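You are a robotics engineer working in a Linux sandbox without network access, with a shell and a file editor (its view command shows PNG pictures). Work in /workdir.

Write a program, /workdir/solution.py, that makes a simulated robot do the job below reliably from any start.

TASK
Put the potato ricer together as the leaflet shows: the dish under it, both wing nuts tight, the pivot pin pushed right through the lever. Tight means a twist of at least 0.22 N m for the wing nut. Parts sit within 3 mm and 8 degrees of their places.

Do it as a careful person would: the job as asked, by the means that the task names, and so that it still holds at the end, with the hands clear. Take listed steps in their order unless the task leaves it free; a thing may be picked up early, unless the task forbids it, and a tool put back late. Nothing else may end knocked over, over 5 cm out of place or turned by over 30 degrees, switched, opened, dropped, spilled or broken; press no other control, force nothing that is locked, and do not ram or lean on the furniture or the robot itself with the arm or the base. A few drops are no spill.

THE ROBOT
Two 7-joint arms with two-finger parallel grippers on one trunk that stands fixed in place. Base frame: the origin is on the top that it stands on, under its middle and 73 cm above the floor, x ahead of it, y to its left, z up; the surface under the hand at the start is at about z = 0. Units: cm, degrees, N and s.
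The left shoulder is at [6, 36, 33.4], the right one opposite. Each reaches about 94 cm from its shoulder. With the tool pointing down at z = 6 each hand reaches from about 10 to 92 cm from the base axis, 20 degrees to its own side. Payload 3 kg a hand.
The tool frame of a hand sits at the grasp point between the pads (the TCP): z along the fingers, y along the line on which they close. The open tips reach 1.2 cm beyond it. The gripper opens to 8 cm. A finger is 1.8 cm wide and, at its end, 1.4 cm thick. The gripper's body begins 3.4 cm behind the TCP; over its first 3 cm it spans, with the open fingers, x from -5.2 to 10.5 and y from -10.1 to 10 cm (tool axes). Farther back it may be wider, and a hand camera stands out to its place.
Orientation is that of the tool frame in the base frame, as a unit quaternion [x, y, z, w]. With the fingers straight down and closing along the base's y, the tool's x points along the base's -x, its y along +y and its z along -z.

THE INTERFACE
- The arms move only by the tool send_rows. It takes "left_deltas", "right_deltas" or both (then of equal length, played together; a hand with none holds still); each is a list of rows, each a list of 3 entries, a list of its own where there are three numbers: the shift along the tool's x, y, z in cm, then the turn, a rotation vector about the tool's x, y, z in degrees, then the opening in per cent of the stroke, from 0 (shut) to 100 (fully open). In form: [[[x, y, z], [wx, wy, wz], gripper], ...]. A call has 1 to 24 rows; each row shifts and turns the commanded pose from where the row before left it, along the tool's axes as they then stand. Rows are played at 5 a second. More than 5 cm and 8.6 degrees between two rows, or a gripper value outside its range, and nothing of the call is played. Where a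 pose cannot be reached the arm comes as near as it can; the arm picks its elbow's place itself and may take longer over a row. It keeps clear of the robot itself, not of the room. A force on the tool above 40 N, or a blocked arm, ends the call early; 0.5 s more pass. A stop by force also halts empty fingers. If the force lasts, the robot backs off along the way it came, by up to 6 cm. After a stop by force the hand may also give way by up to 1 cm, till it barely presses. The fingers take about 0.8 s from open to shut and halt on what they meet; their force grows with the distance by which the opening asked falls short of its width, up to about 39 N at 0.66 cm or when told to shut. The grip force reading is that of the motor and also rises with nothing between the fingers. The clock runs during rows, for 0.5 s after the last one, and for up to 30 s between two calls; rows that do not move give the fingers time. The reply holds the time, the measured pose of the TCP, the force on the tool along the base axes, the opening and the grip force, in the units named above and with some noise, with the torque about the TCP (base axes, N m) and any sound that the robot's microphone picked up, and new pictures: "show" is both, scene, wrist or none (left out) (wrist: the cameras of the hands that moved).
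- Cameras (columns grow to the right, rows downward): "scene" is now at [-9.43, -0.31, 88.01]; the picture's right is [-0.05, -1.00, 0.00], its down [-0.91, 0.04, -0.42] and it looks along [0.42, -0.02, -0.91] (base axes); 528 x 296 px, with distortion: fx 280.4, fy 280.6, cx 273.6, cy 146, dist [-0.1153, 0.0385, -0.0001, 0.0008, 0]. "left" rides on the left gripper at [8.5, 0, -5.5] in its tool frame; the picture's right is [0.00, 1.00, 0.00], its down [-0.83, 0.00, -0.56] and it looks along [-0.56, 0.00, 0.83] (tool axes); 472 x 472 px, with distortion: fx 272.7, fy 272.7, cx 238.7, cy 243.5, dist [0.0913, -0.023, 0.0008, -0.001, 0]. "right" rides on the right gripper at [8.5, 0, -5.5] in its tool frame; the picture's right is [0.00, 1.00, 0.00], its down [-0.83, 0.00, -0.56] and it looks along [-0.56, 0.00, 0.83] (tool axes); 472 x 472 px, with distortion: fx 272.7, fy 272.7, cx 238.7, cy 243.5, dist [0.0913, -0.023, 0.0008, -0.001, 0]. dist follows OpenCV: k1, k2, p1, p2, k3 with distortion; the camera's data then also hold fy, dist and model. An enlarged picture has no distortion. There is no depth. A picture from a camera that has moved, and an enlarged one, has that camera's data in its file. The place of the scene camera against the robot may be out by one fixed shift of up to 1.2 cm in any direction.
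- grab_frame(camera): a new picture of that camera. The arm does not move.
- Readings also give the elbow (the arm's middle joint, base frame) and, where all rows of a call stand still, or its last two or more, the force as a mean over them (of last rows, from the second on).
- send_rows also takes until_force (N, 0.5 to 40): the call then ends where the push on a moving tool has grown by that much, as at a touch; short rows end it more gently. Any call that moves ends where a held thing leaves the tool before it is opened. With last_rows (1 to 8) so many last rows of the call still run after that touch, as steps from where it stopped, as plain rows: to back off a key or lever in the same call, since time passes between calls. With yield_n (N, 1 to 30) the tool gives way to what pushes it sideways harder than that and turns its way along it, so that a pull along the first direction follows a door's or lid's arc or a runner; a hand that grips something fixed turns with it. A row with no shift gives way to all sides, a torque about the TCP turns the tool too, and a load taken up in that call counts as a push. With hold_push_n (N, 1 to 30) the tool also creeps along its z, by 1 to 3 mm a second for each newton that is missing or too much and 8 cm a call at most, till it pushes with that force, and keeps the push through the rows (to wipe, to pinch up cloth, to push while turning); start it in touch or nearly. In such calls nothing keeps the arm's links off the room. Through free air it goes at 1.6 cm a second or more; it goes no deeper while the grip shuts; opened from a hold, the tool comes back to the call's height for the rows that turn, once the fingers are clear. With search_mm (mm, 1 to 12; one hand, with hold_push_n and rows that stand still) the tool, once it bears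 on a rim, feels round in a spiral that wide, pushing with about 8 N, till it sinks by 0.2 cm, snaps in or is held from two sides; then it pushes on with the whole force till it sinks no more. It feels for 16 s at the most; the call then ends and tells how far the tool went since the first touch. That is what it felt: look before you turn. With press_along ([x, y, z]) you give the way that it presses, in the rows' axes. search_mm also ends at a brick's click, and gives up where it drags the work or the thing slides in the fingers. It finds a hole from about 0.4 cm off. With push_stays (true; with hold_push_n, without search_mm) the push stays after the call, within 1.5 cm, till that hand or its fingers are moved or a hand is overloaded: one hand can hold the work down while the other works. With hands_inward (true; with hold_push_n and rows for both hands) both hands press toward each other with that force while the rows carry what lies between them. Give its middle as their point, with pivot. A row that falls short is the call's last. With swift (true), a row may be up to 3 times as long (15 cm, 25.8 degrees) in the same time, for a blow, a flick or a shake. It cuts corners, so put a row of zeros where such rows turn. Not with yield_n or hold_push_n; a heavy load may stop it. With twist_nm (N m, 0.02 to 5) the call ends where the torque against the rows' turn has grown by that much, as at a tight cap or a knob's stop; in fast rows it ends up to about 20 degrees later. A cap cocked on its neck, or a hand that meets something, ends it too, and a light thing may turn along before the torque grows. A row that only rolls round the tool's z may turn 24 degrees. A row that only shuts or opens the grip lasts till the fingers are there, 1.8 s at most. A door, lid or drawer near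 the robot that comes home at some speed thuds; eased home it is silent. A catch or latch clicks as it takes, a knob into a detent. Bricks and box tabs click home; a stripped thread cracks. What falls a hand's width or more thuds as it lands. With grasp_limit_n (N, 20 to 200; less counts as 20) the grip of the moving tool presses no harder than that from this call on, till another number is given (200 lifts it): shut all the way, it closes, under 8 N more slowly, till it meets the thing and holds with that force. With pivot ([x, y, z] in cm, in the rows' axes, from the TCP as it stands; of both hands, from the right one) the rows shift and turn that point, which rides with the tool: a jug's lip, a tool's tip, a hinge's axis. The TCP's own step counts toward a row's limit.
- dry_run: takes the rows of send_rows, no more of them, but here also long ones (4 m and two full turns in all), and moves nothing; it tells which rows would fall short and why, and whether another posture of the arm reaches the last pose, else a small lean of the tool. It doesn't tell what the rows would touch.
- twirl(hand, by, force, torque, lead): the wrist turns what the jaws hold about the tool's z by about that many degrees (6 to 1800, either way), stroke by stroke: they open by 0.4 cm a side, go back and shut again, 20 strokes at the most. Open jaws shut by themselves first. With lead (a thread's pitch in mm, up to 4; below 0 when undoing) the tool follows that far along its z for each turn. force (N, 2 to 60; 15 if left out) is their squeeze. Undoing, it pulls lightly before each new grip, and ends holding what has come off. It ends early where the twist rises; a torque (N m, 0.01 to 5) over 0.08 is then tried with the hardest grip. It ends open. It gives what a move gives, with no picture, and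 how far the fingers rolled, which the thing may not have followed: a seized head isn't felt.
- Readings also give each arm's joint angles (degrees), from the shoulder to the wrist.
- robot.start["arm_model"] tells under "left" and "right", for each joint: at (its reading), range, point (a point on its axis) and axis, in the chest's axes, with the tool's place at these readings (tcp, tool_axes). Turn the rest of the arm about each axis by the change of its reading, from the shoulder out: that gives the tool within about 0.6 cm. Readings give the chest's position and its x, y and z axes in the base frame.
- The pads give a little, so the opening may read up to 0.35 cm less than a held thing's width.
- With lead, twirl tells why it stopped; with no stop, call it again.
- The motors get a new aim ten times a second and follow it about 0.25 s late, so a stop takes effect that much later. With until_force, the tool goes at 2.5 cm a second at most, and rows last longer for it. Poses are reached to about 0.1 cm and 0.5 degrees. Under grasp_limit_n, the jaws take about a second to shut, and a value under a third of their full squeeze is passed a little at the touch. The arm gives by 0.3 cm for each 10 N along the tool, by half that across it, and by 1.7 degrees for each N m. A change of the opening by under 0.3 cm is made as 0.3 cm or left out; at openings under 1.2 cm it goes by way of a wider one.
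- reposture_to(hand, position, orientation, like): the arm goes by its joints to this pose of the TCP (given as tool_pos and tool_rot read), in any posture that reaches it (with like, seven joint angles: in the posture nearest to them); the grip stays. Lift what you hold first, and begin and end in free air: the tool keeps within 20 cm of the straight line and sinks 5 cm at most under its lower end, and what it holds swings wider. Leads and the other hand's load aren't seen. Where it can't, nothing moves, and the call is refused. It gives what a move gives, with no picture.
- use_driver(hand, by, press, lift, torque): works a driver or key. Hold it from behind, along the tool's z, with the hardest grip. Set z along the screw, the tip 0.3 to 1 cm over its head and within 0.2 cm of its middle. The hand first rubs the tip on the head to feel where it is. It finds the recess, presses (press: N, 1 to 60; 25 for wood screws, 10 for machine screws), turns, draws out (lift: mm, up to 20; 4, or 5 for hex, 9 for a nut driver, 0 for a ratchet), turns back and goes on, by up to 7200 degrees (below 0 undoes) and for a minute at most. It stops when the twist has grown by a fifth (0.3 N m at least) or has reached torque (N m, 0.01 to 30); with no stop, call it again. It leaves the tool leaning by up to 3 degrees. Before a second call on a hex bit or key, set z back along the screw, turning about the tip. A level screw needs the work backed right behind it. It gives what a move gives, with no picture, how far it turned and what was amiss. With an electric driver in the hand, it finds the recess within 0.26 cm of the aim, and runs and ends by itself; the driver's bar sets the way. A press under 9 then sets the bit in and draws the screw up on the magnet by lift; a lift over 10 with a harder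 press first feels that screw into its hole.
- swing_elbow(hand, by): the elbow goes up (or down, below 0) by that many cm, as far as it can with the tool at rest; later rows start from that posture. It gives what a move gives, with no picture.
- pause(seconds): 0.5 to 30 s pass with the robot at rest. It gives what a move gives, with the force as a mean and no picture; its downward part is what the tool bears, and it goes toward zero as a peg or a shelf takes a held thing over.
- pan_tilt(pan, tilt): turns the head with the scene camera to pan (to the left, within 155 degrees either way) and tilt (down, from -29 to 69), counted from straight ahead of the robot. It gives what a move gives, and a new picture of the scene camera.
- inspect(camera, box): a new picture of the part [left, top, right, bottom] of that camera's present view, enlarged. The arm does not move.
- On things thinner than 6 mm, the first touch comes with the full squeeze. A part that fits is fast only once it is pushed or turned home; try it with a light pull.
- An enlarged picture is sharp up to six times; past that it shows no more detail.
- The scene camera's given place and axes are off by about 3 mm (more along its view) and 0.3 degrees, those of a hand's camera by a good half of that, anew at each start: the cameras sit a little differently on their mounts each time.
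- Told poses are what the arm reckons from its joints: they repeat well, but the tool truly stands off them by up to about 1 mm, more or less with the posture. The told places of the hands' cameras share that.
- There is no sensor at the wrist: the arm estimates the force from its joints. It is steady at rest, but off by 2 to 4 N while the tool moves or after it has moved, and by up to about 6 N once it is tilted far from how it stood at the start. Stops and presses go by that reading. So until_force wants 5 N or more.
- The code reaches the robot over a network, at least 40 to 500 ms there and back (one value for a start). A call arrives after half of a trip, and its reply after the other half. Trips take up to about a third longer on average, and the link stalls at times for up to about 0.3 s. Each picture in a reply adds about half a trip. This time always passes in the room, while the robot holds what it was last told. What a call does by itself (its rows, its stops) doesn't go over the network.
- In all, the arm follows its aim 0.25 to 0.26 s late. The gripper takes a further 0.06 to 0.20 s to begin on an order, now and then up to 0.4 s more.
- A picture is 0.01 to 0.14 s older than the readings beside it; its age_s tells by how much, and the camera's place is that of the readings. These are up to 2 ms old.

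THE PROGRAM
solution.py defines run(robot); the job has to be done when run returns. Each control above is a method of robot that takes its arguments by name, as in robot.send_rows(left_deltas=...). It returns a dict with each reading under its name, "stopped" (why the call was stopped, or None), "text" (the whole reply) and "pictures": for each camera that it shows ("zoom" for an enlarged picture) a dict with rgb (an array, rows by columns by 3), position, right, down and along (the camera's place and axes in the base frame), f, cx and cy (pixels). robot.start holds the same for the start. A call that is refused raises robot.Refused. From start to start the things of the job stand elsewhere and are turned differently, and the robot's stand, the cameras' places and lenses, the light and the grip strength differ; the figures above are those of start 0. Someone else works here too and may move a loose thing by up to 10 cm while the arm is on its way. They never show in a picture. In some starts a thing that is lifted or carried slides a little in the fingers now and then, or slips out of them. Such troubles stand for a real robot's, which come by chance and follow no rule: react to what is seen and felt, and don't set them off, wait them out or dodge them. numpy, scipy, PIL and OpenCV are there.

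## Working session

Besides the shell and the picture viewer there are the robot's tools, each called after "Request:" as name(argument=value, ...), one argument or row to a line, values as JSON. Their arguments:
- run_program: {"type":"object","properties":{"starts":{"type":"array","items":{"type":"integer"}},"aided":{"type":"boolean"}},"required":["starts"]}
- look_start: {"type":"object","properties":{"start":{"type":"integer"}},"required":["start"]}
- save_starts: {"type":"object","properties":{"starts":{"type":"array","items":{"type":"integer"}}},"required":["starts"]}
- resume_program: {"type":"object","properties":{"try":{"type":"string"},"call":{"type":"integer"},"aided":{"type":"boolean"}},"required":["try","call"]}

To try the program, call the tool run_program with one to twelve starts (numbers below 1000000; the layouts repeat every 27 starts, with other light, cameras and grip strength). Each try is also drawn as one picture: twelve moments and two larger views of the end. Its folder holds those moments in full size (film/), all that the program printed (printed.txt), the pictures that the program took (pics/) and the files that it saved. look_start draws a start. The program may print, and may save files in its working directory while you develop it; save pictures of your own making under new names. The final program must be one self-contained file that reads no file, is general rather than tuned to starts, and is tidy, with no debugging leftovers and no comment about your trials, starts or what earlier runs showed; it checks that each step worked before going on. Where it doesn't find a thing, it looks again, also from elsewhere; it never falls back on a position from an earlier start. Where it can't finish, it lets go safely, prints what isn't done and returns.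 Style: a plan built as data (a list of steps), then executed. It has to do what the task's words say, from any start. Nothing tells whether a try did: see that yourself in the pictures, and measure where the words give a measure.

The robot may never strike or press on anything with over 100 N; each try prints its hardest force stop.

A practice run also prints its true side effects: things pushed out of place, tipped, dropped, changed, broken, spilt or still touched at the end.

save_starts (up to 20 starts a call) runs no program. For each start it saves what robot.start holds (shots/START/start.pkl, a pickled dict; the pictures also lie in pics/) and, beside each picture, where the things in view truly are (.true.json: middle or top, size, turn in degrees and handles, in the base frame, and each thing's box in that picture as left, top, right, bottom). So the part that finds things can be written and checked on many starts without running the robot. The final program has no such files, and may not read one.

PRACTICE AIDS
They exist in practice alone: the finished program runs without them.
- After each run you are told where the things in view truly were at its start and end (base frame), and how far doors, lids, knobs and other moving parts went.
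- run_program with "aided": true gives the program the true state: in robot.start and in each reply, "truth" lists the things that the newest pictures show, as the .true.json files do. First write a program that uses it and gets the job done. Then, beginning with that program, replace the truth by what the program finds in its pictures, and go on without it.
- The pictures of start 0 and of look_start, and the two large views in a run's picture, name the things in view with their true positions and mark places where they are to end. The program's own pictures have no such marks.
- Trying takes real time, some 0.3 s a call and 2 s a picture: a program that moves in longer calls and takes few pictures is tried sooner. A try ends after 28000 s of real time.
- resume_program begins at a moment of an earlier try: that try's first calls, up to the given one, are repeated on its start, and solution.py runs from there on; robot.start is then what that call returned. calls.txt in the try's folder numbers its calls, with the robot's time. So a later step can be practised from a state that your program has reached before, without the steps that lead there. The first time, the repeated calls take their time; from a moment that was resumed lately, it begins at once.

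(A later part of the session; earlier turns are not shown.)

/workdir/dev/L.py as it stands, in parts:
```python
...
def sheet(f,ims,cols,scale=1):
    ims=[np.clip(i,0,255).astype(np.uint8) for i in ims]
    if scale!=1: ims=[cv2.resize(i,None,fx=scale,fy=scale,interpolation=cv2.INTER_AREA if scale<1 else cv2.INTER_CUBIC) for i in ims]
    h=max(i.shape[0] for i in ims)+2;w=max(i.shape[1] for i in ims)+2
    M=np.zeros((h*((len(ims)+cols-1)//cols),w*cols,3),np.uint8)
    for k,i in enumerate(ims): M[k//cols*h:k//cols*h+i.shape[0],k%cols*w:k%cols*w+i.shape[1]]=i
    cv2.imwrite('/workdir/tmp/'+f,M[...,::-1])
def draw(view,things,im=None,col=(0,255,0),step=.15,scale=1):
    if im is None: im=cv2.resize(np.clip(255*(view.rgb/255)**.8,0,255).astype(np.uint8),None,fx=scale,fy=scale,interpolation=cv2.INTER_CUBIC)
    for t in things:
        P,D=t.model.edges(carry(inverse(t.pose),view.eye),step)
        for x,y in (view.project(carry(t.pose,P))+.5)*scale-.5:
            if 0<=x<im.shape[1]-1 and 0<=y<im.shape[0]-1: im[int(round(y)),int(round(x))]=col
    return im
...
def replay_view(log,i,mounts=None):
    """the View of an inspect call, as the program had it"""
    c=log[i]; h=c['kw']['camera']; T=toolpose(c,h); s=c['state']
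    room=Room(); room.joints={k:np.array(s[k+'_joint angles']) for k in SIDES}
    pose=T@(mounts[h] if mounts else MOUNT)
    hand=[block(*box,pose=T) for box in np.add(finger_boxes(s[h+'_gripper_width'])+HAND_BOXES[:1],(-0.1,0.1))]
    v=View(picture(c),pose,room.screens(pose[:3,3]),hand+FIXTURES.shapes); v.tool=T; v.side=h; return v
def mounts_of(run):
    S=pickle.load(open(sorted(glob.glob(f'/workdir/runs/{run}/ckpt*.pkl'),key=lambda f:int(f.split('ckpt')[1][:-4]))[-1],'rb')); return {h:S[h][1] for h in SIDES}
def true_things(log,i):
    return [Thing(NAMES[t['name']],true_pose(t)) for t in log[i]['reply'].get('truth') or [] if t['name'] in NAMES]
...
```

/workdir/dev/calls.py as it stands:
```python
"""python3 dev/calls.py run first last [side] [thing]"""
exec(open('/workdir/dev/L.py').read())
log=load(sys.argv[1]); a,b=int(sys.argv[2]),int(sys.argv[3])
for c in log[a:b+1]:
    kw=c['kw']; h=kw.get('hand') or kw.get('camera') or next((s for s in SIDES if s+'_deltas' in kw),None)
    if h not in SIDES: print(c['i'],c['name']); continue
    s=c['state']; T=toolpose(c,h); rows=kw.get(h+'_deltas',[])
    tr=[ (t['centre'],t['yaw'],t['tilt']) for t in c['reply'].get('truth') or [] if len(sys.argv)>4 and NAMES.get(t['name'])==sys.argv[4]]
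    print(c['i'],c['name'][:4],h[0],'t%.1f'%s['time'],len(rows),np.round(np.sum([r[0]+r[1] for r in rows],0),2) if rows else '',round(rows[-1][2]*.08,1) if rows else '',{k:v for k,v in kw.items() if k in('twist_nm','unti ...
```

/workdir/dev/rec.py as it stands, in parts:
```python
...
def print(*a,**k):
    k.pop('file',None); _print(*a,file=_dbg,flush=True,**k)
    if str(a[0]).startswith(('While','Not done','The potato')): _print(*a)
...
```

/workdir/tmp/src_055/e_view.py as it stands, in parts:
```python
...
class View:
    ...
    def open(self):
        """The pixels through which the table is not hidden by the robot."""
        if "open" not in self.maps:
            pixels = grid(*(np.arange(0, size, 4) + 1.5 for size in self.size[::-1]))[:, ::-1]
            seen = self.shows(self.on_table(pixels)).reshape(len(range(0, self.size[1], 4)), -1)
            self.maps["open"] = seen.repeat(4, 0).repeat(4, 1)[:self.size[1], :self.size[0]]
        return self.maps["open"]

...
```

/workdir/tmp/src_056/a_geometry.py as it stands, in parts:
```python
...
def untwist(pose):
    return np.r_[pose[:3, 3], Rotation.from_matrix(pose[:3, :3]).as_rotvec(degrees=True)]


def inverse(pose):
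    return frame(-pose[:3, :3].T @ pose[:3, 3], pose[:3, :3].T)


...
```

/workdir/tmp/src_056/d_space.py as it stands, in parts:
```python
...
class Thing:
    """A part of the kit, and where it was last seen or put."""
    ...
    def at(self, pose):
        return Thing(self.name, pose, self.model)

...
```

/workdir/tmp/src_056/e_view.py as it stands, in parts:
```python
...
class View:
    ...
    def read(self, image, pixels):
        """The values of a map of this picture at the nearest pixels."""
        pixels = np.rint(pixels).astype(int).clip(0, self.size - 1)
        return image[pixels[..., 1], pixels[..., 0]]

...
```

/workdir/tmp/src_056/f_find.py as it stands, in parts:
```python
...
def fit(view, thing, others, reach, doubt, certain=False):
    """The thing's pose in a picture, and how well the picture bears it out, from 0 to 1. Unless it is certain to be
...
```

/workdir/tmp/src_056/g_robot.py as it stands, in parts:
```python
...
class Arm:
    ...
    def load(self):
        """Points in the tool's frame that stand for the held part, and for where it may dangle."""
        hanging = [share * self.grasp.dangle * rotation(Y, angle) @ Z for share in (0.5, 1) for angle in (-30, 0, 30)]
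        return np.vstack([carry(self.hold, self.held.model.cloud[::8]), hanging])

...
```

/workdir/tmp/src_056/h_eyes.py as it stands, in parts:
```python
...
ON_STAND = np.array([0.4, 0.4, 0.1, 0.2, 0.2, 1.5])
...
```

Request:
run_program(
  starts=[1007,1008,1000,1001],
  aided=true,
)

```text
start 1007: the program ran to its end; ended at 822 s after 392 calls; force stops 0; side effects: none; picture: runs/057_start1007/film.png
truly, at the start (base frame, cm): ricer stand middle [24.2, 34.1, 9.2], turned -76.0 degrees; mash dish middle [20.7, 52.2, 2.2], turned -91.0 degrees; spacer tube middle [11.1, 62.1, 2.8], turned -59.0 degrees; spacer tube middle [18.5, 65.9, 2.8], turned -84.0 degrees; ricer cradle middle [35.8, 57.3, 0.5], turned -81.0 degrees; ricing sieve middle [40.2, 41.1, 1.0], turned -88.0 degrees; ricer barrel middle [40.4, 28.6, 3.0], turned -113.0 degrees; ricer plunger middle [38.1, 18.2, 5.5], turned -83.0 degrees; ricer bridge middle [18.5, 10.1, 2.4], turned -78.0 degrees; ricer lever middle [41.9, -2.0, 0.9], turned -97.0 degrees; pivot pin middle [48.2, 13.0, 1.0], turned -96.0 degrees; wing nut middle [32.7, 69.9, 1.0], turned -97.0 degrees; wing nut middle [53.9, 9.2, 1.0], turned -89.0 degrees; ricer leaflet middle [57.3, 38.7, 13.3], turned -90.0 degrees; five-ring tube holder middle [-23.2, 96.1, 0.8], turned 90.0 degrees
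truly, at the end (base frame, cm): ricer stand middle [27.4, -0.9, 9.2], turned -84.0 degrees; mash dish middle [27.5, -0.9, 3.7], turned -156.0 degrees; spacer tube middle [26.7, 6.0, 4.3], turned -143.0 degrees; spacer tube middle [28.1, -7.9, 4.3], turned -108.0 degrees; ricer cradle middle [27.4, -0.9, 7.5], turned 96.0 degrees; ricing sieve middle [40.2, 41.1, 1.0], turned -88.0 degrees; ricer barrel middle [40.4, 28.6, 3.0], turned -113.0 degrees; ricer plunger middle [38.0, 18.0, 5.5], turned -83.0 degrees; ricer bridge middle [48.1, -14.2, 2.4], turned -168.0 degrees; ricer lever middle [46.0, 1.9, 0.9], turned -145.0 degrees; pivot pin middle [48.2, 13.0, 1.0], turned -96.0 degrees; wing nut middle [32.7, 69.9, 1.0], turned -97.0 degrees; wing nut middle [53.9, 9.2, 1.0], turned -89.0 degrees; green lid knob middle [23.5, -17.5, 1.7], turned 180.0 degrees; long vented board middle [21.5, -30.5, 3.2], turned -90.0 degrees; long vented board middle [25.5, -30.5, 3.2], turned -90.0 degrees
While trying to slide the cradle down the posts: the cradle does not go down to its seat.
While trying to slide the cradle down the posts: found no way to bring the cradle to its place.
While trying to slide the cradle down the posts: found no way to bring the cradle to its place.
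While trying to slide the cradle down the posts: the cradle does not go down to its seat.
The potato ricer is put together.

start 1008: the program ran to its end; ended at 513 s after 324 calls; force stops 0; side effects: none; picture: runs/057_start1008/film.png
truly, at the start (base frame, cm): ricer stand middle [22.2, -21.0, 9.2], turned -79.0 degrees; mash dish middle [16.4, -2.3, 2.2], turned -73.0 degrees; spacer tube middle [21.0, 9.1, 2.8], turned -62.0 degrees; spacer tube middle [25.4, 12.8, 2.8], turned -92.0 degrees; ricer cradle middle [39.7, 0.6, 0.5], turned -98.0 degrees; ricing sieve middle [42.2, -14.5, 1.0], turned -86.0 degrees; ricer barrel middle [43.4, -27.5, 3.0], turned -94.0 degrees; ricer plunger middle [41.2, -37.0, 5.5], turned -77.0 degrees; ricer bridge middle [24.3, -44.3, 2.4], turned -79.0 degrees; ricer lever middle [24.9, -58.9, 0.9], turned -88.0 degrees; pivot pin middle [38.0, -49.8, 1.0], turned -79.0 degrees; wing nut middle [24.8, 18.2, 1.0], turned -66.0 degrees; wing nut middle [38.6, -56.5, 1.0], turned -47.0 degrees; ricer leaflet middle [60.1, -26.8, 13.3], turned -90.0 degrees
truly, at the end (base frame, cm): ricer stand middle [25.6, -2.8, 9.2], turned -100.0 degrees; mash dish middle [25.7, -2.8, 3.7], turned -16.0 degrees; spacer tube middle [26.8, 4.0, 4.3], turned -65.0 degrees; spacer tube middle [24.4, -9.7, 4.3], turned -94.0 degrees; ricer cradle middle [25.6, -2.8, 7.5], turned -100.0 degrees; ricing sieve middle [42.2, -14.5, 1.0], turned -86.0 degrees; ricer barrel middle [43.4, -27.5, 3.0], turned -94.0 degrees; ricer plunger middle [41.2, -37.0, 5.5], turned -77.0 degrees; ricer bridge middle [24.3, -44.3, 2.4], turned -79.0 degrees; ricer lever middle [24.9, -58.9, 0.9], turned -88.0 degrees; pivot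 pin middle [38.0, -49.8, 1.0], turned -79.0 degrees; wing nut middle [24.8, 18.2, 1.0], turned -66.0 degrees; wing nut middle [38.6, -56.5, 1.0], turned -47.0 degrees; ricer leaflet middle [60.1, -26.8, 13.3], turned -90.0 degrees
While trying to find the parts: not found: nut.
While trying to find the parts: not found: nut.
The potato ricer is put together.

start 1000: the program ran to its end; ended at 347 s after 201 calls; force stops 2, the hardest at 40 N; side effects: none; picture: runs/057_start1000/film.png
truly, at the start (base frame, cm): ricer stand middle [21.9, -23.8, 9.2], turned -95.0 degrees; mash dish middle [14.4, -2.2, 2.2], turned -111.0 degrees; spacer tube middle [9.2, 11.3, 2.8], turned -101.0 degrees; spacer tube middle [15.0, 12.1, 2.8], turned -61.0 degrees; ricer cradle middle [34.0, 2.7, 0.5], turned -93.0 degrees; ricing sieve middle [34.7, -13.4, 1.0], turned -91.0 degrees; ricer barrel middle [38.7, -26.5, 3.0], turned -105.0 degrees; ricer plunger middle [35.3, -38.4, 5.5], turned -79.0 degrees; ricer lever middle [21.9, -60.6, 0.9], turned -113.0 degrees; pivot pin middle [31.9, -50.3, 1.0], turned -66.0 degrees; wing nut middle [14.2, 17.7, 1.0], turned -98.0 degrees; wing nut middle [37.1, -48.9, 1.0], turned -78.0 degrees; ricer leaflet middle [54.8, -20.0, 13.3], turned -91.0 degrees
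truly, at the end (base frame, cm): ricer stand middle [31.5, -3.1, 9.2], turned -124.0 degrees; mash dish middle [31.6, -3.0, 3.7], turned -60.0 degrees; spacer tube middle [27.6, -8.9, 4.3], turned -75.0 degrees; ricer cradle middle [31.5, -3.1, 7.5], turned 56.0 degrees; ricing sieve middle [41.8, 33.3, 1.0], turned -94.0 degrees; ricer plunger middle [35.3, -38.4, 5.5], turned -79.0 degrees; ricer bridge middle [21.1, -44.4, 2.4], turned -92.0 degrees; pivot pin middle [31.9, -50.3, 1.0], turned -66.0 degrees; wing nut middle [14.2, 17.7, 1.0], turned -98.0 degrees; wing nut middle [37.1, -48.9, 1.0], turned -78.0 degrees; ricer leaflet middle [54.8, -20.0, 13.3], turned -91.0 degrees
The potato ricer is put together.

start 1001: the program ran to its end; ended at 357 s after 194 calls; force stops 0; side effects: none; picture: runs/057_start1001/film.png
truly, at the start (base frame, cm): ricer stand middle [21.6, -16.2, 9.2], turned -106.0 degrees; mash dish middle [17.9, 3.2, 2.2], turned -121.0 degrees; spacer tube middle [13.3, 14.7, 2.8], turned -76.0 degrees; spacer tube middle [25.9, 16.3, 2.8], turned -60.0 degrees; ricer cradle middle [39.8, 5.7, 0.5], turned -96.0 degrees; ricing sieve middle [38.0, -8.9, 1.0], turned -89.0 degrees; ricer barrel middle [42.5, -21.7, 3.0], turned -91.0 degrees; ricer plunger middle [40.9, -31.9, 5.5], turned -101.0 degrees; ricer bridge middle [24.6, -39.1, 2.4], turned -75.0 degrees; ricer lever middle [33.4, -56.2, 0.9], turned -114.0 degrees; pivot pin middle [38.6, -44.3, 1.0], turned -81.0 degrees; wing nut middle [27.2, 23.1, 1.0], turned -122.0 degrees; wing nut middle [51.5, -41.1, 1.0], turned -67.0 degrees; ricer leaflet middle [59.3, -15.8, 13.3], turned -85.0 degrees; green lid knob middle [23.5, -67.5,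 1.7], turned -180.0 degrees; short vented board middle [37.5, -80.5, 3.2], turned -90.0 degrees
truly, at the end (base frame, cm): ricer stand middle [27.0, 2.6, 9.2], turned -107.0 degrees; mash dish middle [27.1, 2.6, 3.7], turned 90.0 degrees; spacer tube middle [25.0, -4.1, 4.3], turned -4.0 degrees; spacer tube middle [29.0, 9.2, 4.3], turned -92.0 degrees; ricer cradle middle [27.0, 2.6, 7.5], turned 73.0 degrees; ricing sieve middle [38.0, -8.9, 1.0], turned -89.0 degrees; ricer barrel middle [42.5, -21.7, 3.0], turned -91.0 degrees; ricer plunger middle [40.9, -31.9, 5.5], turned -101.0 degrees; ricer bridge middle [24.6, -39.1, 2.4], turned -75.0 degrees; ricer lever middle [33.4, -56.2, 0.9], turned -114.0 degrees; pivot pin middle [38.6, -44.3, 1.0], turned -81.0 degrees; wing nut middle [27.2, 23.1, 1.0], turned -122.0 degrees; wing nut middle [51.5, -41.1, 1.0], turned -67.0 degrees; ricer leaflet middle [59.3, -15.8, 13.3], turned -85.0 degrees
The potato ricer is put together.
```

```bash
cd /workdir; sed -n '/^== 6/,$p' runs/057_start1007/dbg.txt | cut -c1-170 | uniq -c | head -150
```

```text
      1 == 6 slide the cradle down the posts 277.2 #175 cpu 79
      1 plan cradle left 24.9 3.125
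      1    located cradle 0.80 err [0.01 0.05 0.  ] yaw -0.4 tilt 0.0/0 #179 cpu 80
      1 there cradle [-0.05 -0.04  0.14  0.45 -0.22 -0.09] 0.79 #182 cpu 80
      1 grip cradle 0.68 35.2
      1 hold cradle [ 0.09 -0.03 -0.06 -0.03 -0.15  0.61] 0.78
      1    held cradle 0.78 err [-0.02 -0.03  0.13] yaw -0.7 tilt 0.1/0 #185 cpu 86
      1 hold cradle [-0.09  0.03  0.06  0.1  -0.08 -0.82] 0.78
      1    held cradle 0.78 err [0.05 0.04 0.22] yaw -0.2 tilt 0.2/1 #188 cpu 93
      1 guide posts [-0.06  0.23  0.05 -0.04  0.04  1.55] 0.49
      1    stand stand 0.49 err [0.27 0.06 0.  ] yaw 1.5 tilt 0.0/0 #189 cpu 93
      1    #192 send_rows stopped in row 24 (left hand): the force on the tool changed by as much as was asked; the  
      1 eased False [-0.7, 1.0, 0.2] #192 cpu 93
      1 hold cradle [ 0.16  0.01  0.01  1.64 -5.26  0.87] 0.74
      1    held cradle 0.74 err [0.01 0.02 1.07] yaw 0.0 tilt 5.9/6 #193 cpu 98
      1 hold cradle [-0.01  0.01 -0.02  0.32  0.05 -0.03] 0.76
      1    held cradle 0.76 err [0.04 0.03 1.  ] yaw 0.1 tilt 5.9/6 #195 cpu 103
      1 guide posts [-0.03  0.05  0.05 -0.01  0.05  0.89] 0.49
      1    stand stand 0.49 err [0.31 0.1  0.  ] yaw 2.3 tilt 0.0/0 #196 cpu 104
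      1    #198 send_rows stopped in row 4 (left hand): the force on the tool changed by as much as was asked; the c 
      1 eased False [2.2, 0.5, -3.2] #198 cpu 104
      1 hold cradle [ 0.01  0.01 -0.01  0.35 -0.62 -0.11] 0.74
      1    held cradle 0.74 err [0.06 0.04 0.25] yaw 0.4 tilt 0.6/1 #199 cpu 108
      1 hold cradle [ 0.    0.   -0.01  0.1   0.07  0.03] 0.75
      1    held cradle 0.75 err [0.03 0.04 0.25] yaw 0.3 tilt 0.8/1 #201 cpu 113
      1 guide posts [ 0.07 -0.01  0.04 -0.02  0.02 -0.41] 0.5
      1    stand stand 0.50 err [0.31 0.03 0.  ] yaw 1.9 tilt 0.0/0 #202 cpu 114
      1    #204 send_rows stopped in row 4 (left hand): the force on the tool changed by as much as was asked; the c 
      1 eased False [-0.2, 1.2, 0.3] #204 cpu 114
      1 hold cradle [ 0.02 -0.01  0.02 -0.22 -0.44  0.1 ] 0.73
      1    held cradle 0.73 err [0.06 0.07 0.21] yaw -0.2 tilt 0.9/1 #205 cpu 119
      1 While trying to slide the cradle down the posts: the cradle does not go down to its seat.
      1    #211 REFUSED reposture_to it found no way there; nothing moved
      1 hold cradle [ 0.   -0.   -0.01 -0.16  0.34  0.16] 0.81
      1    held cradle 0.81 err [-0.03 -0.03  0.13] yaw -0.4 tilt 0.3/0 #215 cpu 125
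      1    #217 send_rows stopped in row 9 (left hand): the force on the tool changed by as much as was asked; the c 
      1 lower cradle 0.06 [-0.01 -0.03  0.06] [-0.4, 0.2, 4.7] #217 cpu 125
      1 aside cradle [26. 26.] 0 #219 cpu 125
      1 plan cradle None inf None
      1 plan cradle right 10.5 3.125
      1 plan cradle right 17.8 3.125
      1    located cradle 0.87 err [-0.01  0.05  0.  ] yaw 0.0 tilt 0.0/0 #226 cpu 126
      1 there cradle [ 0.02 -0.    0.1  -0.15  0.31  0.02] 0.79 #229 cpu 127
      1 grip cradle 0.68 35.1
      1 hold cradle [-0.02  0.01 -0.07  0.23 -0.33  0.63] 0.79
      1    held cradle 0.79 err [-0.01 -0.04  0.02] yaw 0.4 tilt 0.3/0 #232 cpu 136
      1 hold cradle [ 0.01  0.   -0.02 -0.31  0.    0.04] 0.81
      1    held cradle 0.81 err [0.04 0.02 0.25] yaw -0.1 tilt 0.1/1 #234 cpu 146
      1    #236 send_rows stopped in row 9 (right hand): the force on the tool changed by as much as was asked; the  
      1 lower cradle 0.07 [0.05 0.   0.07] [-0.4, -0.4, -0.1] #236 cpu 146
      1 aside cradle [26. 26.] 0 #238 cpu 146
      1 plan cradle None inf None
      1 plan cradle right 8.1 3.125
      1 plan cradle right 13.1 3.125
      1    located cradle 0.85 err [0.02 0.1  0.  ] yaw -0.1 tilt 0.0/0 #242 cpu 147
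      1 there cradle [-0.06  0.06  0.09  0.2  -0.34  0.04] 0.79 #245 cpu 148
      1 grip cradle 0.68 35.1
      1 hold cradle [-0.    0.01 -0.05  0.16 -0.11  0.34] 0.79
      1    held cradle 0.79 err [-0.   -0.06  0.13] yaw -0.3 tilt 0.2/0 #248 cpu 157
      1 hold cradle [ 0.01  0.   -0.02 -0.34 -0.02  0.01] 0.81
      1    held cradle 0.81 err [0.   0.01 0.23] yaw -0.3 tilt 0.6/1 #251 cpu 167
      1    #253 send_rows stopped in row 9 (right hand): the force on the tool changed by as much as was asked; the  
      1 lower cradle 0.07 [0.01 0.09 0.07] [-1.0, 1.1, 1.6] #253 cpu 167
      1 aside cradle [26. 26.] 0 #255 cpu 167
      1 plan cradle None inf None
      1 plan cradle right 8.1 3.125
      1 plan cradle right 13.2 3.125
      1    located cradle 0.85 err [0.01 0.03 0.  ] yaw -0.4 tilt 0.0/0 #259 cpu 168
      1 there cradle [-0.09 -0.    0.11  0.09 -0.44  0.06] 0.79 #262 cpu 169
      1 grip cradle 0.68 35.2
      1 hold cradle [-0.    0.01 -0.06  0.11 -0.35  0.44] 0.79
      1    held cradle 0.79 err [-0.02  0.01  0.16] yaw 0.1 tilt 0.3/0 #265 cpu 178
      1 hold cradle [ 0.01  0.01 -0.02 -0.3  -0.02 -0.02] 0.8
      1    held cradle 0.80 err [0.05 0.02 0.24] yaw 0.0 tilt 0.5/1 #268 cpu 187
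      1 lower cradle 0.07 [-0.01 -0.    0.07] [-1.2, -2.1, 5.9] #270 cpu 187
      1 aside cradle [26. 26.] 0 #272 cpu 187
      1 While trying to slide the cradle down the posts: found no way to bring the cradle to its place.
      1 plan cradle None inf None
      1 plan cradle right 13.3 6.25
      1 plan cradle right 20.5 6.25
      1    located cradle 0.84 err [0.05 0.02 0.  ] yaw -0.3 tilt 0.0/0 #277 cpu 189
      1 there cradle [-0.01  0.03  0.07  0.47 -0.23 -0.34] 0.81 #280 cpu 189
      1 grip cradle 0.72 35.0
      1 hold cradle [ 0.08 -0.02 -0.11  0.16 -0.2   1.03] 0.84
      1    held cradle 0.84 err [ 0.11 -0.04  0.1 ] yaw -1.2 tilt 0.4/0 #283 cpu 199
      1 hold cradle [-0.01 -0.   -0.02  0.24  0.22 -0.24] 0.86
      1    held cradle 0.86 err [0.11 0.05 0.24] yaw -0.0 tilt 0.9/1 #286 cpu 210
      1    #288 send_rows stopped in row 9 (right hand): the force on the tool changed by as much as was asked; the  
      1 lower cradle 0.16 [0.04 0.08 0.16] [-0.2, -0.3, 0.9] #288 cpu 210
      1 aside cradle [26. 26.] 0 #290 cpu 210
      1 plan cradle None inf None
      1 plan cradle right 13.2 6.25
      1 plan cradle right 20.1 6.25
      1    located cradle 0.84 err [0.12 0.11 0.  ] yaw 0.1 tilt 0.0/0 #294 cpu 212
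      1 there cradle [ 0.05 -0.04  0.08 -0.43  0.2  -0.19] 0.81 #297 cpu 212
      1 grip cradle 0.68 34.7
      1 hold cradle [-0.07 -0.01 -0.1  -0.15 -0.36 -0.6 ] 0.84
      1    held cradle 0.84 err [-0.01  0.02  0.11] yaw -0.2 tilt 0.6/0 #300 cpu 223
      1 hold cradle [-0.01 -0.   -0.02  0.42  0.17 -0.17] 0.86
      1    held cradle 0.86 err [ 0.04 -0.02  0.19] yaw -0.0 tilt 0.7/1 #303 cpu 233
      1    #305 send_rows stopped in row 9 (right hand): the force on the tool changed by as much as was asked; the  
      1 lower cradle 0.14 [0.06 0.07 0.14] [-0.1, 0.6, 0.9] #305 cpu 233
      1 aside cradle [26. 26.] 0 #307 cpu 233
      1 plan cradle None inf None
      1 plan cradle right 13.2 6.25
      1 plan cradle right 20.1 6.25
      1    located cradle 0.84 err [0.06 0.01 0.  ] yaw 0.4 tilt 0.0/0 #311 cpu 235
      1 there cradle [ 0.06 -0.    0.11 -0.46  0.1  -0.36] 0.82 #314 cpu 236
      1 grip cradle 0.72 34.9
      1 hold cradle [ 0.05 -0.02 -0.14 -0.01 -0.48  0.69] 0.85
      1    held cradle 0.85 err [ 0.12 -0.01  0.19] yaw -1.5 tilt 0.5/0 #317 cpu 246
      1 hold cradle [-0.02 -0.   -0.03  0.46  0.21 -0.34] 0.87
      1    held cradle 0.87 err [0.04 0.02 0.25] yaw -0.7 tilt 0.5/1 #320 cpu 256
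      1    #322 send_rows stopped in row 9 (right hand): the force on the tool changed by as much as was asked; the  
      1 lower cradle 0.17 [0.01 0.1  0.17] [-0.4, 0.6, 0.6] #322 cpu 256
      1 aside cradle [26. 26.] 0 #324 cpu 256
      1 While trying to slide the cradle down the posts: found no way to bring the cradle to its place.
      1 plan cradle None inf None
      1 plan cradle right 20.3 12.0
      1 plan cradle right 28.9 12.0
      1    located cradle 0.83 err [0.08 0.03 0.  ] yaw -0.3 tilt 0.0/0 #329 cpu 258
      1 there cradle [ 0.02 -0.09  0.04 -0.77 -0.36  0.01] 0.83 #332 cpu 259
      1 grip cradle 4.33 34.8
      1 hold cradle [-0.07 -0.03 -0.11 -0.77  0.52 -1.08] 0.8
      1    held cradle 0.80 err [ 0.13 -0.    0.15] yaw 0.8 tilt 0.8/0 #335 cpu 267
      1    #344 send_rows stopped in row 9 (right hand): the force on the tool changed by as much as was asked; the  
      1 lower cradle -0.0 [ 0.03  0.06 -0.  ] [-1.4, 0.1, 0.7] #344 cpu 267
      1 aside cradle [26. 28.] 0 #346 cpu 267
      1 plan cradle right 17.9 0.0
      1    located cradle 0.85 err [0.02 0.05 0.  ] yaw 0.2 tilt 0.0/0 #350 cpu 269
      1 there cradle [ 0.07  0.01  0.07 -0.39  0.3  -0.21] 0.75 #353 cpu 269
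      1 grip cradle 0.72 35.1
      1 hold cradle [ 0.15  0.   -0.03 -0.6  -0.26  1.4 ] 0.75
      1    held cradle 0.75 err [-0.04  0.01  0.11] yaw -0.1 tilt 0.4/0 #356 cpu 274
      1 hold cradle [ 0.06 -0.03 -0.12  0.94 -0.2   0.37] 0.69
      1    held cradle 0.69 err [ 0.01 -0.04  0.21] yaw -0.6 tilt 0.8/1 #359 cpu 278
      1 guide posts [ 0.11 -0.04  0.1   0.01  0.07 -0.62] 0.54
      1    stand stand 0.54 err [ 0.28 -0.08  0.  ] yaw 1.3 tilt 0.0/0 #360 cpu 278
      1 eased True [-8.1, 3.6, 2.0] #363 cpu 278
      1 hold cradle [-0.   -0.07  0.02 -2.01  5.32  0.93] 0.71
      1    held cradle 0.71 err [ 0.07 -0.13  1.25] yaw -0.3 tilt 5.9/6 #364 cpu 283
      1 hold cradle [ 0.   -0.02  0.03 -0.36  0.25  0.06] 0.72
      1    held cradle 0.72 err [ 0.08 -0.13  1.25] yaw -0.4 tilt 6.3/6 #365 cpu 288
      1 hold cradle [-0.1   0.12  0.15  3.53  2.5  -0.65] 0.73
      1    held cradle 0.73 err [ 0.01 -0.07  1.42] yaw -0.0 tilt 8.3/8 #367 cpu 293
      1 While trying to slide the cradle down the posts: the cradle does not go down to its seat.
      1 hold cradle [ 0.02  0.02  0.03  0.08 -0.46 -0.06] 0.72
      1    held cradle 0.72 err [-0.   -0.02  0.14] yaw -0.4 tilt 0.6/1 #375 cpu 300
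      1 guide posts [-0.07 -0.05  0.03 -0.    0.05  0.18] 0.46
      1    stand stand 0.46 err [ 0.13 -0.01  0.  ] yaw 1.5 tilt 0.0/0 #376 cpu 301
```

```bash
cd /workdir; grep -E 'identify nut|While|^==' runs/057_start1008/dbg.txt | head -20; grep -B6 -A4 '40 N' runs/057_start1000/dbg.txt | cut -c1-200
```

```text
== 0 get ready 0.0 #0 cpu 0
== 1 find the parts 14.2 #9 cpu 1
identify nut 0.32@25,18/0 0.14@38,-57/0 0.08@-7,2/0
identify nut 0.14@38,-57/0 0.11@23,-72/0 0.10@16,-78/0
identify nut 0.14@38,-57/0 0.11@23,-72/0 0.10@16,-78/0
While trying to find the parts: not found: nut.
identify nut 0.32@25,18/0 0.14@38,-57/0 0.05@-7,2/0
identify nut 0.14@38,-57/0 0.12@29,-30/0 0.10@23,-73/0
identify nut 0.14@38,-57/0 0.12@29,-30/0 0.10@23,-73/0
While trying to find the parts: not found: nut.
identify nut 0.32@25,18/0 0.15@38,-57/0 0.11@-7,2/0
identify nut 0.15@38,-57/0 0.13@29,-30/0 0.11@-7,2/0
== 2 set the stand within reach 235.8 #208 cpu 138
== 3 put the dish in its ring 324.2 #236 cpu 153
== 4 slip on the first spacer 364.0 #256 cpu 166
== 5 slip on the second spacer 408.6 #279 cpu 175
== 6 slide the cradle down the posts 448.7 #300 cpu 184
   #97 send_rows stopped in row 9 (left hand): the force on the tool changed by as much as was asked; the c 
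lower sieve 0.0 [ 0.05 -0.    0.  ] [-0.5, 0.5, 0.0] #97 cpu 70
aside sieve [42. 34.] 0 #99 cpu 70
site 4.9 [32.46 -2.28] 63 []
   located stand 0.77 err [0.13 0.09 0.  ] yaw -0.0 tilt 0.0/0 #104 cpu 73
grip stand 0.75 23.5
   #109 send_rows stopped in row 8 (left hand): the force on the tool passed its limit at 40 N (the readings 
   #110 send_rows stopped in row 1 (left hand): the force on the tool passed its limit at 40 N (the readings 
   located stand 0.78 err [0.06 0.08 0.  ] yaw 0.1 tilt 0.0/0 #112 cpu 74
== 3 put the dish in its ring 179.7 #112 cpu 74
plan dish right 16.9 0.0
   located dish 0.65 err [-0.05  0.06  0.  ]  tilt 0.0/0 #119 cpu 78
```

```bash
cd /workdir; python3 dev/calls.py 057_start1000 104 112 stand 2>&1 | cut -c1-280; python3 - <<'E'
import pickle
L=pickle.load(open('/workdir/runs/057_start1000/log.pkl','rb'))
for i in (109,110): print(L[i][2]['text'][:900]); print(L[i][1])
E
cat tmp/w7.py | head -30; cat tmp/t16.py | head -30
```

```text
104 insp l t162.4 0    -> [ 21.99 -15.71  24.62] yaw -5 tilt 0.4 w 3.53 0.0 F [-2.7, 0.7, 1.0] M [-0.27, -0.08, 0.12]  [([21.9, -23.8, 9.2], -95.0, 0)]
105 send l t163.8 1 [0.74 0.97 0.02 0.13 0.34 0.11] 3.5  -> [ 22.6  -16.79  24.58] yaw -5 tilt 0.1 w 3.53 0.0 F [-2.9, 2.1, 0.7] M [-0.41, -0.14, 0.19]  [([21.9, -23.8, 9.2], -95.0, 0)]
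106 send l t167.3 14 [ 0.04 -0.05  6.98 -0.01 -0.11  0.11] 3.5 {'until_force': 10} -> [ 22.57 -16.71  17.56] yaw -5 tilt 0.0 w 3.53 0.0 F [-0.5, 1.1, -0.6] M [-0.28, 0.15, 0.15]  [([21.9, -23.8, 9.2], -95.0, 0)]
107 send l t168.5 1 [0. 0. 0. 0. 0. 0.] 0.0  -> [ 22.65 -16.8   17.6 ] yaw -5 tilt 0.0 w 0.75 23.5 F [1.0, -0.4, -0.1] M [-0.38, 0.17, 0.14]  [([21.9, -23.8, 9.2], -95.0, 0)]
108 send l t174.1 24 [  6.19 -18.27  -0.8    0.    -0.    19.65] 0.0  -> [33.58 -1.2  18.97] yaw -25 tilt 0.3 w 0.79 24.2 F [-5.1, -9.0, 2.2] M [-0.5, 0.18, 0.15]  [([28.4, -7.9, 10.4], -123.0, 9)]
109 send l t176.6 8 [ 0.73 -4.61  0.8   0.    0.    2.37] 0.0  -> [36.11  2.33 19.25] yaw -27 tilt 0.8 w 0.74 24.0 F [-5.9, -7.9, -3.1] M [-0.29, 0.05, 0.17] stopped in row 8 (left hand): the force  [([31.4, -3.3, 9.4], -124.0, 2)]
110 send l t178.5 1 [0. 0. 0. 0. 0. 0.] 3.5  -> [36.05  2.36 19.55] yaw -27 tilt 0.7 w 1.41 0.0 F [-2.3, 0.3, -1.0] M [-0.33, -0.15, 0.14] stopped in row 1 (left hand): the force  [([31.5, -3.1, 9.2], -124.0, 0)]
111 send l t179.7 3 [-0.04  0.05 -5.05  0.    0.    0.  ] 3.5  -> [36.07  2.37 24.65] yaw -27 tilt 0.7 w 3.46 0.0 F [-1.5, -0.4, 0.2] M [-0.27, -0.1, 0.15]  [([31.5, -3.1, 9.2], -124.0, 0)]
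112 insp l t179.7 0    -> [36.07  2.37 24.65] yaw -27 tilt 0.7 w 3.46 0.0 F [-1.5, -0.4, 0.2] M [-0.27, -0.1, 0.15]  [([31.5, -3.1, 9.2], -124.0, 0)]
time: 176.6
left_tool_pos: [36.11, 2.33, 19.25]
left_tool_rot: [0.972, -0.234, -0.005, 0.005]
left_wrist_force: [-5.9, -7.9, -3.1]
left_moment: [-0.29, 0.05, 0.17]
left_gripper_width: 0.74
left_finger_force: 24.0
left_joint angles: [-103.1, 3.6, 150.8, 145.7, -1.6, 37.6, -158.0]
left_elbow: [11.1, 31.89, 65.39]
right_tool_pos: [11.59, -43.22, 53.83]
right_tool_rot: [0.224, 0.964, 0.048, -0.134]
right_wrist_force: [1.8, -0.9, -0.1]
right_moment: [0.08, 0.17, 0.09]
right_gripper_width: 3.05
right_finger_force: 0.1
right_joint angles: [-0.5, -71.3, -13.0, 132.7, -6.0, 132.4, 19.5]
right_elbow: [-21.41, -37.62, 51.1]
left joints allow a turn about the tool's z of: [50.0, -270.0]
chest position: [-0.01, 0.01, 33.4]
chest axes: [[1.0, 0.0, 0.0], [0.0, 1.0, 0.0], [0.0, 0.0, 1.0]]
head pan, tilt: [-0.1, 64.1]
stops so far: 1, the hardest at 40 N
stopped in row 8 (left hand): the force on the too
{'left_deltas': [[[0.1170557184661476, -0.6563096854525465, 0.0], [4.787639374824175e-17, 0.0, 0.3909404228351818], 0.0], [[0.1125748977566765, -0.6570930960218035, 0.0], [4.275921100924194e-17, 0.0, 0.34915545477285825], 0.0], [[0.10856856457749942, -0.6577669125381931, 0.0], [4.2759211009242096e-17, 0.0, 0.3491554547728601], 0.0], [[0.1045581996338818, -0.6584163024513927, 0.0], [4.2759211009242e-17, 7.062293787415143e-31, 0.34915545477285637], 0.0], [[0.10054395185334641, -0.6590412416458875, 0.0], [3.817829188368847e-17, 0.0, 0.31174941142433704], 0.0], [[0.09695660247837168, -0.6595785485295131, 0.0], [3.817829188368824e-17, -3.8950544518455773e-31, 0.3117494114243373], 0.0], [[0.09336638270393749, -0.660096328595472, 0.0], [3.817829188368831e-17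, -3.167230471550515e-31, 0.31174941142433543], 0.0], [[0.0, 0.0, 0.8000000000000007], [0.0, 0.0, 0.0], 0.0]]}
time: 178.5
left_tool_pos: [36.05, 2.36, 19.55]
left_tool_rot: [0.972, -0.234, -0.005, 0.004]
left_wrist_force: [-2.3, 0.3, -1.0]
left_mean force: [-2.53, 0.19, 3.14]
left_moment: [-0.33, -0.15, 0.14]
left_gripper_width: 1.41
left_finger_force: 0.0
left_joint angles: [-102.6, 4.1, 150.3, 145.6, -2.2, 38.3, -157.5]
left_elbow: [11.0, 32.1, 65.4]
right_tool_pos: [11.59, -43.22, 53.83]
right_tool_rot: [0.224, 0.964, 0.048, -0.134]
right_wrist_force: [2.3, -1.3, 0.0]
right_mean force: [2.0, -0.86, 0.15]
right_moment: [0.15, 0.16, 0.07]
right_gripper_width: 3.05
right_finger_force: 0.1
right_joint angles: [-0.5, -71.3, -13.0, 132.7, -6.0, 132.4, 19.5]
right_elbow: [-21.41, -37.62, 51.1]
left joints allow a turn about the tool's z of: [50.0, -270.0]
chest position: [-0.01, 0.01, 33.4]
chest axes: [[1.0, 0.0, 0.0], [0.0, 1.0, 0.0], [0.0, 0.0, 1.0]]
head pan, tilt: [-0.1, 64.1]
stops so far: 2, 
{'left_deltas': [[[0.0, 0.0, 0.0], [0.0, 0.0, 0.0], 43.75]]}
exec(open('/workdir/dev/L.py').read())
ims=[]
for a in sys.argv[2:]:
    run,i,*names=a.split(':'); i=int(i); log=load(run); v=replay_view(log,i,mounts_of(run))
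    ims.append(draw(v,[t for t in true_things(log,i) if t.name in names]))
sheet('a.png',ims,int(sys.argv[1]))
exec(open('/workdir/dev/L.py').read())
def lookouts(run,first,last):
    log=load(run); M=mounts_of(run); groups=[]; prev=-9
    for i in range(first,last):
        if log[i]['name']=='inspect':
            if i!=prev+1: groups.append([])
            groups[-1].append(i); prev=i
    out=[]
    for g in groups:
        if len(g)<3: continue
        tiles=[replay_view(log,i,M) for i in g]
        pts=np.vstack([t.on_table(np.array([[236.,236]])) for t in tiles]); c=pts.mean(0)
        out.append(plan_view(tiles,(c[0]-27,c[1]-32),(c[0]+27,c[1]+32),9))
    return out
if __name__=='__main__' and len(sys.argv)>1:
  ims=[]
  for run,a,b,xy in (('043_start3',83,107,(19,22.6)),('043_start1',81,159,(19,40))):
    R=full(run,3); t=R.named('sieve')[0]; known=R.present(t); V=lookouts(run,a,b)
    for v in V:
        w=v.shows(carry(flat(*xy),t.model.cloud),known).mean()
        if w<.3: continue
        s=[]
        for rest,_ in (t.attitudes()[0],t.attitudes()[2]):
            m=fit_resting(v,t.at(flat(*xy)@rest),known,1.5,0); f=t.at(m.pose); o=Outline(v,f,known)
            pts=f.cloud(); seen=v.shows(pts,known+[f]); cols=[v.read(v.paint(p),v.project(pts[seen&(f.model.paints==p)])).mean() for p in('grey','holes')]
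            s.append('score %.2f agree %.2f col %.2f %.2f iso %.2f'%(m.score,o.agreement(m.pose,.8+.03*o.scale)[0],*cols,isolation(v,f,known)))
        print(run,v.eye.round(),'%.2f'%w,*s,sep=' | ')
        p=v.project(np.array([*xy,1.])).astype(int); im=np.pad(v.rgb,((70,70),(70,70),(0,0)))[p[1]:p[1]+140,p[0]:p[0]+140]; hm=np.pad(v.paint('holes'),70)[p[1]:p[1]+140,p[0]:p[0]+140]
        ims+= [im,im*(.5+.5*hm[...,None])]
  sheet('a.png',ims,4,2)
```

```bash
cd /workdir; cat dev/L.py; python3 tmp/w7.py 2 057_start1007:189 057_start1007:196 057_start1007:360 057_start1001:190
```

```text
"""offline helpers: loads the sources into this namespace"""
import glob,pickle,sys,time,os
for _f in sorted(glob.glob('/workdir/dev/src/*.py')): exec(compile(open(_f).read(),_f,'exec'))
np.set_printoptions(precision=2, suppress=True, linewidth=200)
_r=open('/workdir/dev/rec.py').read(); exec(_r[_r.index('NAMES='):_r.index('class Rec')])
def load(run):
    log=pickle.load(open(f'/workdir/runs/{run}/log.pkl','rb')); st={}
    out=[]
    for i,(name,kw,e,tag) in enumerate(log):
        st={**st,**{k:v for k,v in e.items() if k!='pictures'}}
        out.append(dict(i=i,name=name,kw=kw,tag=tag,state=st,reply=e))
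    return out
def picture(c,cam=None):
    ps=c['reply']['pictures']; p=dict(ps[cam] if cam else list(ps.values())[0]); p['rgb']=cv2.imdecode(p['rgb'],1); return p
def toolpose(c,h): return frame(c['state'][h+'_tool_pos'],Rotation.from_quat(c['state'][h+'_tool_rot']).as_matrix())
def truth(log):
    T={}
    for c in log:
        for t in c['reply'].get('truth') or []: T[(t['name'],round(t['centre'][0]/2),round(t['centre'][1]/2))]=t
    return [Thing(NAMES[t['name']],true_pose(t)) for t in T.values() if t['name'] in NAMES]
def sheet(f,ims,cols,scale=1):
    ims=[np.clip(i,0,255).astype(np.uint8) for i in ims]
    if scale!=1: ims=[cv2.resize(i,None,fx=scale,fy=scale,interpolation=cv2.INTER_AREA if scale<1 else cv2.INTER_CUBIC) for i in ims]
    h=max(i.shape[0] for i in ims)+2;w=max(i.shape[1] for i in ims)+2
    M=np.zeros((h*((len(ims)+cols-1)//cols),w*cols,3),np.uint8)
    for k,i in enumerate(ims): M[k//cols*h:k//cols*h+i.shape[0],k%cols*w:k%cols*w+i.shape[1]]=i
    cv2.imwrite('/workdir/tmp/'+f,M[...,::-1])
def draw(view,things,im=None,col=(0,255,0),step=.15,scale=1):
    if im is None: im=cv2.resize(np.clip(255*(view.rgb/255)**.8,0,255).astype(np.uint8),None,fx=scale,fy=scale,interpolation=cv2.INTER_CUBIC)
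    for t in things:
        P,D=t.model.edges(carry(inverse(t.pose),view.eye),step)
        for x,y in (view.project(carry(t.pose,P))+.5)*scale-.5:
            if 0<=x<im.shape[1]-1 and 0<=y<im.shape[0]-1: im[int(round(y)),int(round(x))]=col
    return im
def closeups(runs,name):
    out=[]
    for run in runs:
        log=load(run); T=truth(log)
        for c in log:
            if c['tag']==name and c['name']=='inspect':
                v=View(picture(c)); h=c['kw']['camera']; v.tool=toolpose(c,h); v.side=h; v.run=run
                t=min([t for t in T if t.name==name],key=lambda t:length(t.pose[:2,3]-v.tool[:2,3]))
                v.hand=[block(*b,pose=v.tool) for b in finger_boxes(8)]
                out.append((v,Thing(name,t.pose.copy()),[o for o in T if o is not t]))
    return out
def quickfit(v,t,others,reach=.5,doubt=(1,1,.1,.1,.1,5)):
    P0=t.pose; o=Outline(v,t,others); t.pose=o.search(P0,(reach,reach,0,2 if t.model.symmetry else 0))
    o=Outline(v,t,others); t.pose=o.refine(t.pose,P0,np.array(doubt)); return o,untwist(inverse(P0)@t.pose)
R18=['018_start%d'%n for n in(27,30,31,34,35,38,39,41)]
def rect(v,P,o,a,b,ar,br,s=100,gam=.6,step=.5):
    """ortho picture of plane o+a*i+b*j (part frame P)"""
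    A=np.arange(ar[0],ar[1],1/s);B=np.arange(br[1],br[0],-1/s)
    pts=np.array(o,float)+A[None,:,None]*np.array(a)+B[:,None,None]*np.array(b)
    im=(255*(v.sample(v.project(carry(P,pts)))/255).clip(0,1)**gam).astype(np.uint8).copy(); ov=im.copy()
    for x in np.arange(np.ceil(ar[0]/step)*step,ar[1],step):
        c=int(round((x-ar[0])*s)); cv2.line(ov,(c,0),(c,len(B)),(0,255,255),1); cv2.putText(im,'%g'%x,(c+2,12),0,.4,(0,0,255),1);cv2.putText(ov,'%g'%x,(c+2,12),0,.4,(0,0,255),1)
    for y in np.arange(np.ceil(br[0]/step)*step,br[1],step):
        c=int(round((br[1]-y)*s)); cv2.line(ov,(0,c),(len(A),c),(0,255,255),1); cv2.putText(im,'%g'%y,(2,c-2),0,.4,(0,0,255),1);cv2.putText(ov,'%g'%y,(2,c-2),0,.4,(0,0,255),1)
    return cv2.addWeighted(im,.7,ov,.3,0)
def shot(run,i,name):
    log=load(run); T=truth(log); v=View(picture(log[i])); 
    ts=[t for t in T if t.name==name]; t=min(ts,key=lambda t:length(v.project(t.pose[:3,3])-236)); return v,t
def mosaic(run,tag='scene',side=None):
    log=load(run); cs=[c for c in log if c['tag']==tag and c['name']=='inspect' and (side is None or c['kw']['camera']==side)]
    room=Room(); room.joints={s:np.array(cs[0]['state'][s+'_joint angles']) for s in SIDES}
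    B=room.robot_balls()[np.r_[0:14,len(MAST):len(MAST)+2*len(BALL_RADII)]]
    e=View(picture(cs[0])).eye; B=B[length(B[:,:3]-e)>B[:,3]+14]
    hand=[] if side is None else [block(*b,pose=toolpose(cs[0],side)) for b in finger_boxes(8)]
    tiles=[View(picture(c),balls=B,hand=hand) for c in cs]
    return tiles,truth(log)
def replay_view(log,i,mounts=None):
    """the View of an inspect call, as the program had it"""
    c=log[i]; h=c['kw']['camera']; T=toolpose(c,h); s=c['state']
    room=Room(); room.joints={k:np.array(s[k+'_joint angles']) for k in SIDES}
    pose=T@(mounts[h] if mounts else MOUNT)
    hand=[block(*box,pose=T) for box in np.add(finger_boxes(s[h+'_gripper_width'])+HAND_BOXES[:1],(-0.1,0.1))]
    v=View(picture(c),pose,room.screens(pose[:3,3]),hand+FIXTURES.shapes); v.tool=T; v.side=h; return v
def mounts_of(run):
    S=pickle.load(open(sorted(glob.glob(f'/workdir/runs/{run}/ckpt*.pkl'),key=lambda f:int(f.split('ckpt')[1][:-4]))[-1],'rb')); return {h:S[h][1] for h in SIDES}
def true_things(log,i):
    return [Thing(NAMES[t['name']],true_pose(t)) for t in log[i]['reply'].get('truth') or [] if t['name'] in NAMES]
def state(run,step):
    S=pickle.load(open(f'/workdir/runs/{run}/ckpt{step}.pkl','rb')); R=Room()
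    R.things=[Thing(n,p) for n,p,_,_ in S['things']]
    for t,(_,_,f,l) in zip(R.things,S['things']): t.fitted,t.lost=f,l
    return R
def step_of(run,i):
    s=0
    for l in open(f'/workdir/runs/{run}/dbg.txt'):
        if l.startswith('==') and int(l.split('#')[1].split()[0])<i: s=int(l.split()[1])
    return s
def full(run,step):
    R=state(run,step); S=pickle.load(open(f'/workdir/runs/{run}/ckpt{step}.pkl','rb')); R.clutter,R.unusable,_,_=S['room']; R.joints={s:REST for s in SIDES}; return R
def why(R,thing):
    rows=[]
    for side in SIDES:
        S=Space(R,side,[thing])
        for g in grasps(thing.name):
            for end,_ in stances(thing,g):
                hg=min(S.hand_gap(p,g.opening) for p in(end,shift(z=6)@end)); Q=postures(side,end)
                if not len(Q): continue
                jm=joint_margin(Q); ag=S.arm_gap(Q); og=S.own_hand_gap(end,Q)
                sc=np.minimum(np.minimum(ag,og)-ARM_MARGIN,(jm-JOINT_MARGIN)/3); k=sc.argmax()
                rows.append((min(sc[k],hg-HAND_MARGIN),side,g.cost,hg,jm[k],ag[k],og[k],end[:3,3],Q[k].round()))
    for r in sorted(rows,key=lambda r:-r[0])[:5]: print('%.1f %s cost %.0f hand %.1f joint %.0f arm %.1f own %.1f'%r[:7],*r[7:])
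def mark(): return ""
def note(*a): passTraceback (most recent call last):
  File "/workdir/tmp/w7.py", line 4, in <module>
    run,i,*names=a.split(':'); i=int(i); log=load(run); v=replay_view(log,i,mounts_of(run))
                                                          ~~~~~~~~~~~^^^^^^^^^^^^^^^^^^^^^^
  File "<string>", line 73, in replay_view
KeyError: 'camera'
```

```bash
cd /workdir; cat > tmp/p1.py <<'E'
exec(open('/workdir/dev/L.py').read())
ims=[]
for run,i in (('057_start1007',189),('057_start1007',360)):
    log=load(run); v=replay_view(log,i,mounts_of(run)); T=true_things(log,i); st=[t for t in T if t.name=='stand'][0]
    th=Thing('posts',st.pose); cr=[t for t in T if t.name=='cradle']
    m=fit(v,th,cr,(0.7,0.7,0,2),ON_STAND); print(m.score,untwist(inverse(st.pose)@m.pose))
    im=draw(v,[th],scale=1.4,step=.25); im=draw(v,[th.at(m.pose)],im=im,col=(255,0,0),scale=1.4,step=.25); ims.append(im)
sheet('a.png',ims,2)
E
python3 tmp/p1.py
```

```text
0.48194956445283066 [-0.03  0.22  0.05 -0.04  0.05  1.03]
0.5763322212284416 [ 0.03  0.04  0.07  0.03  0.05 -0.44]
```

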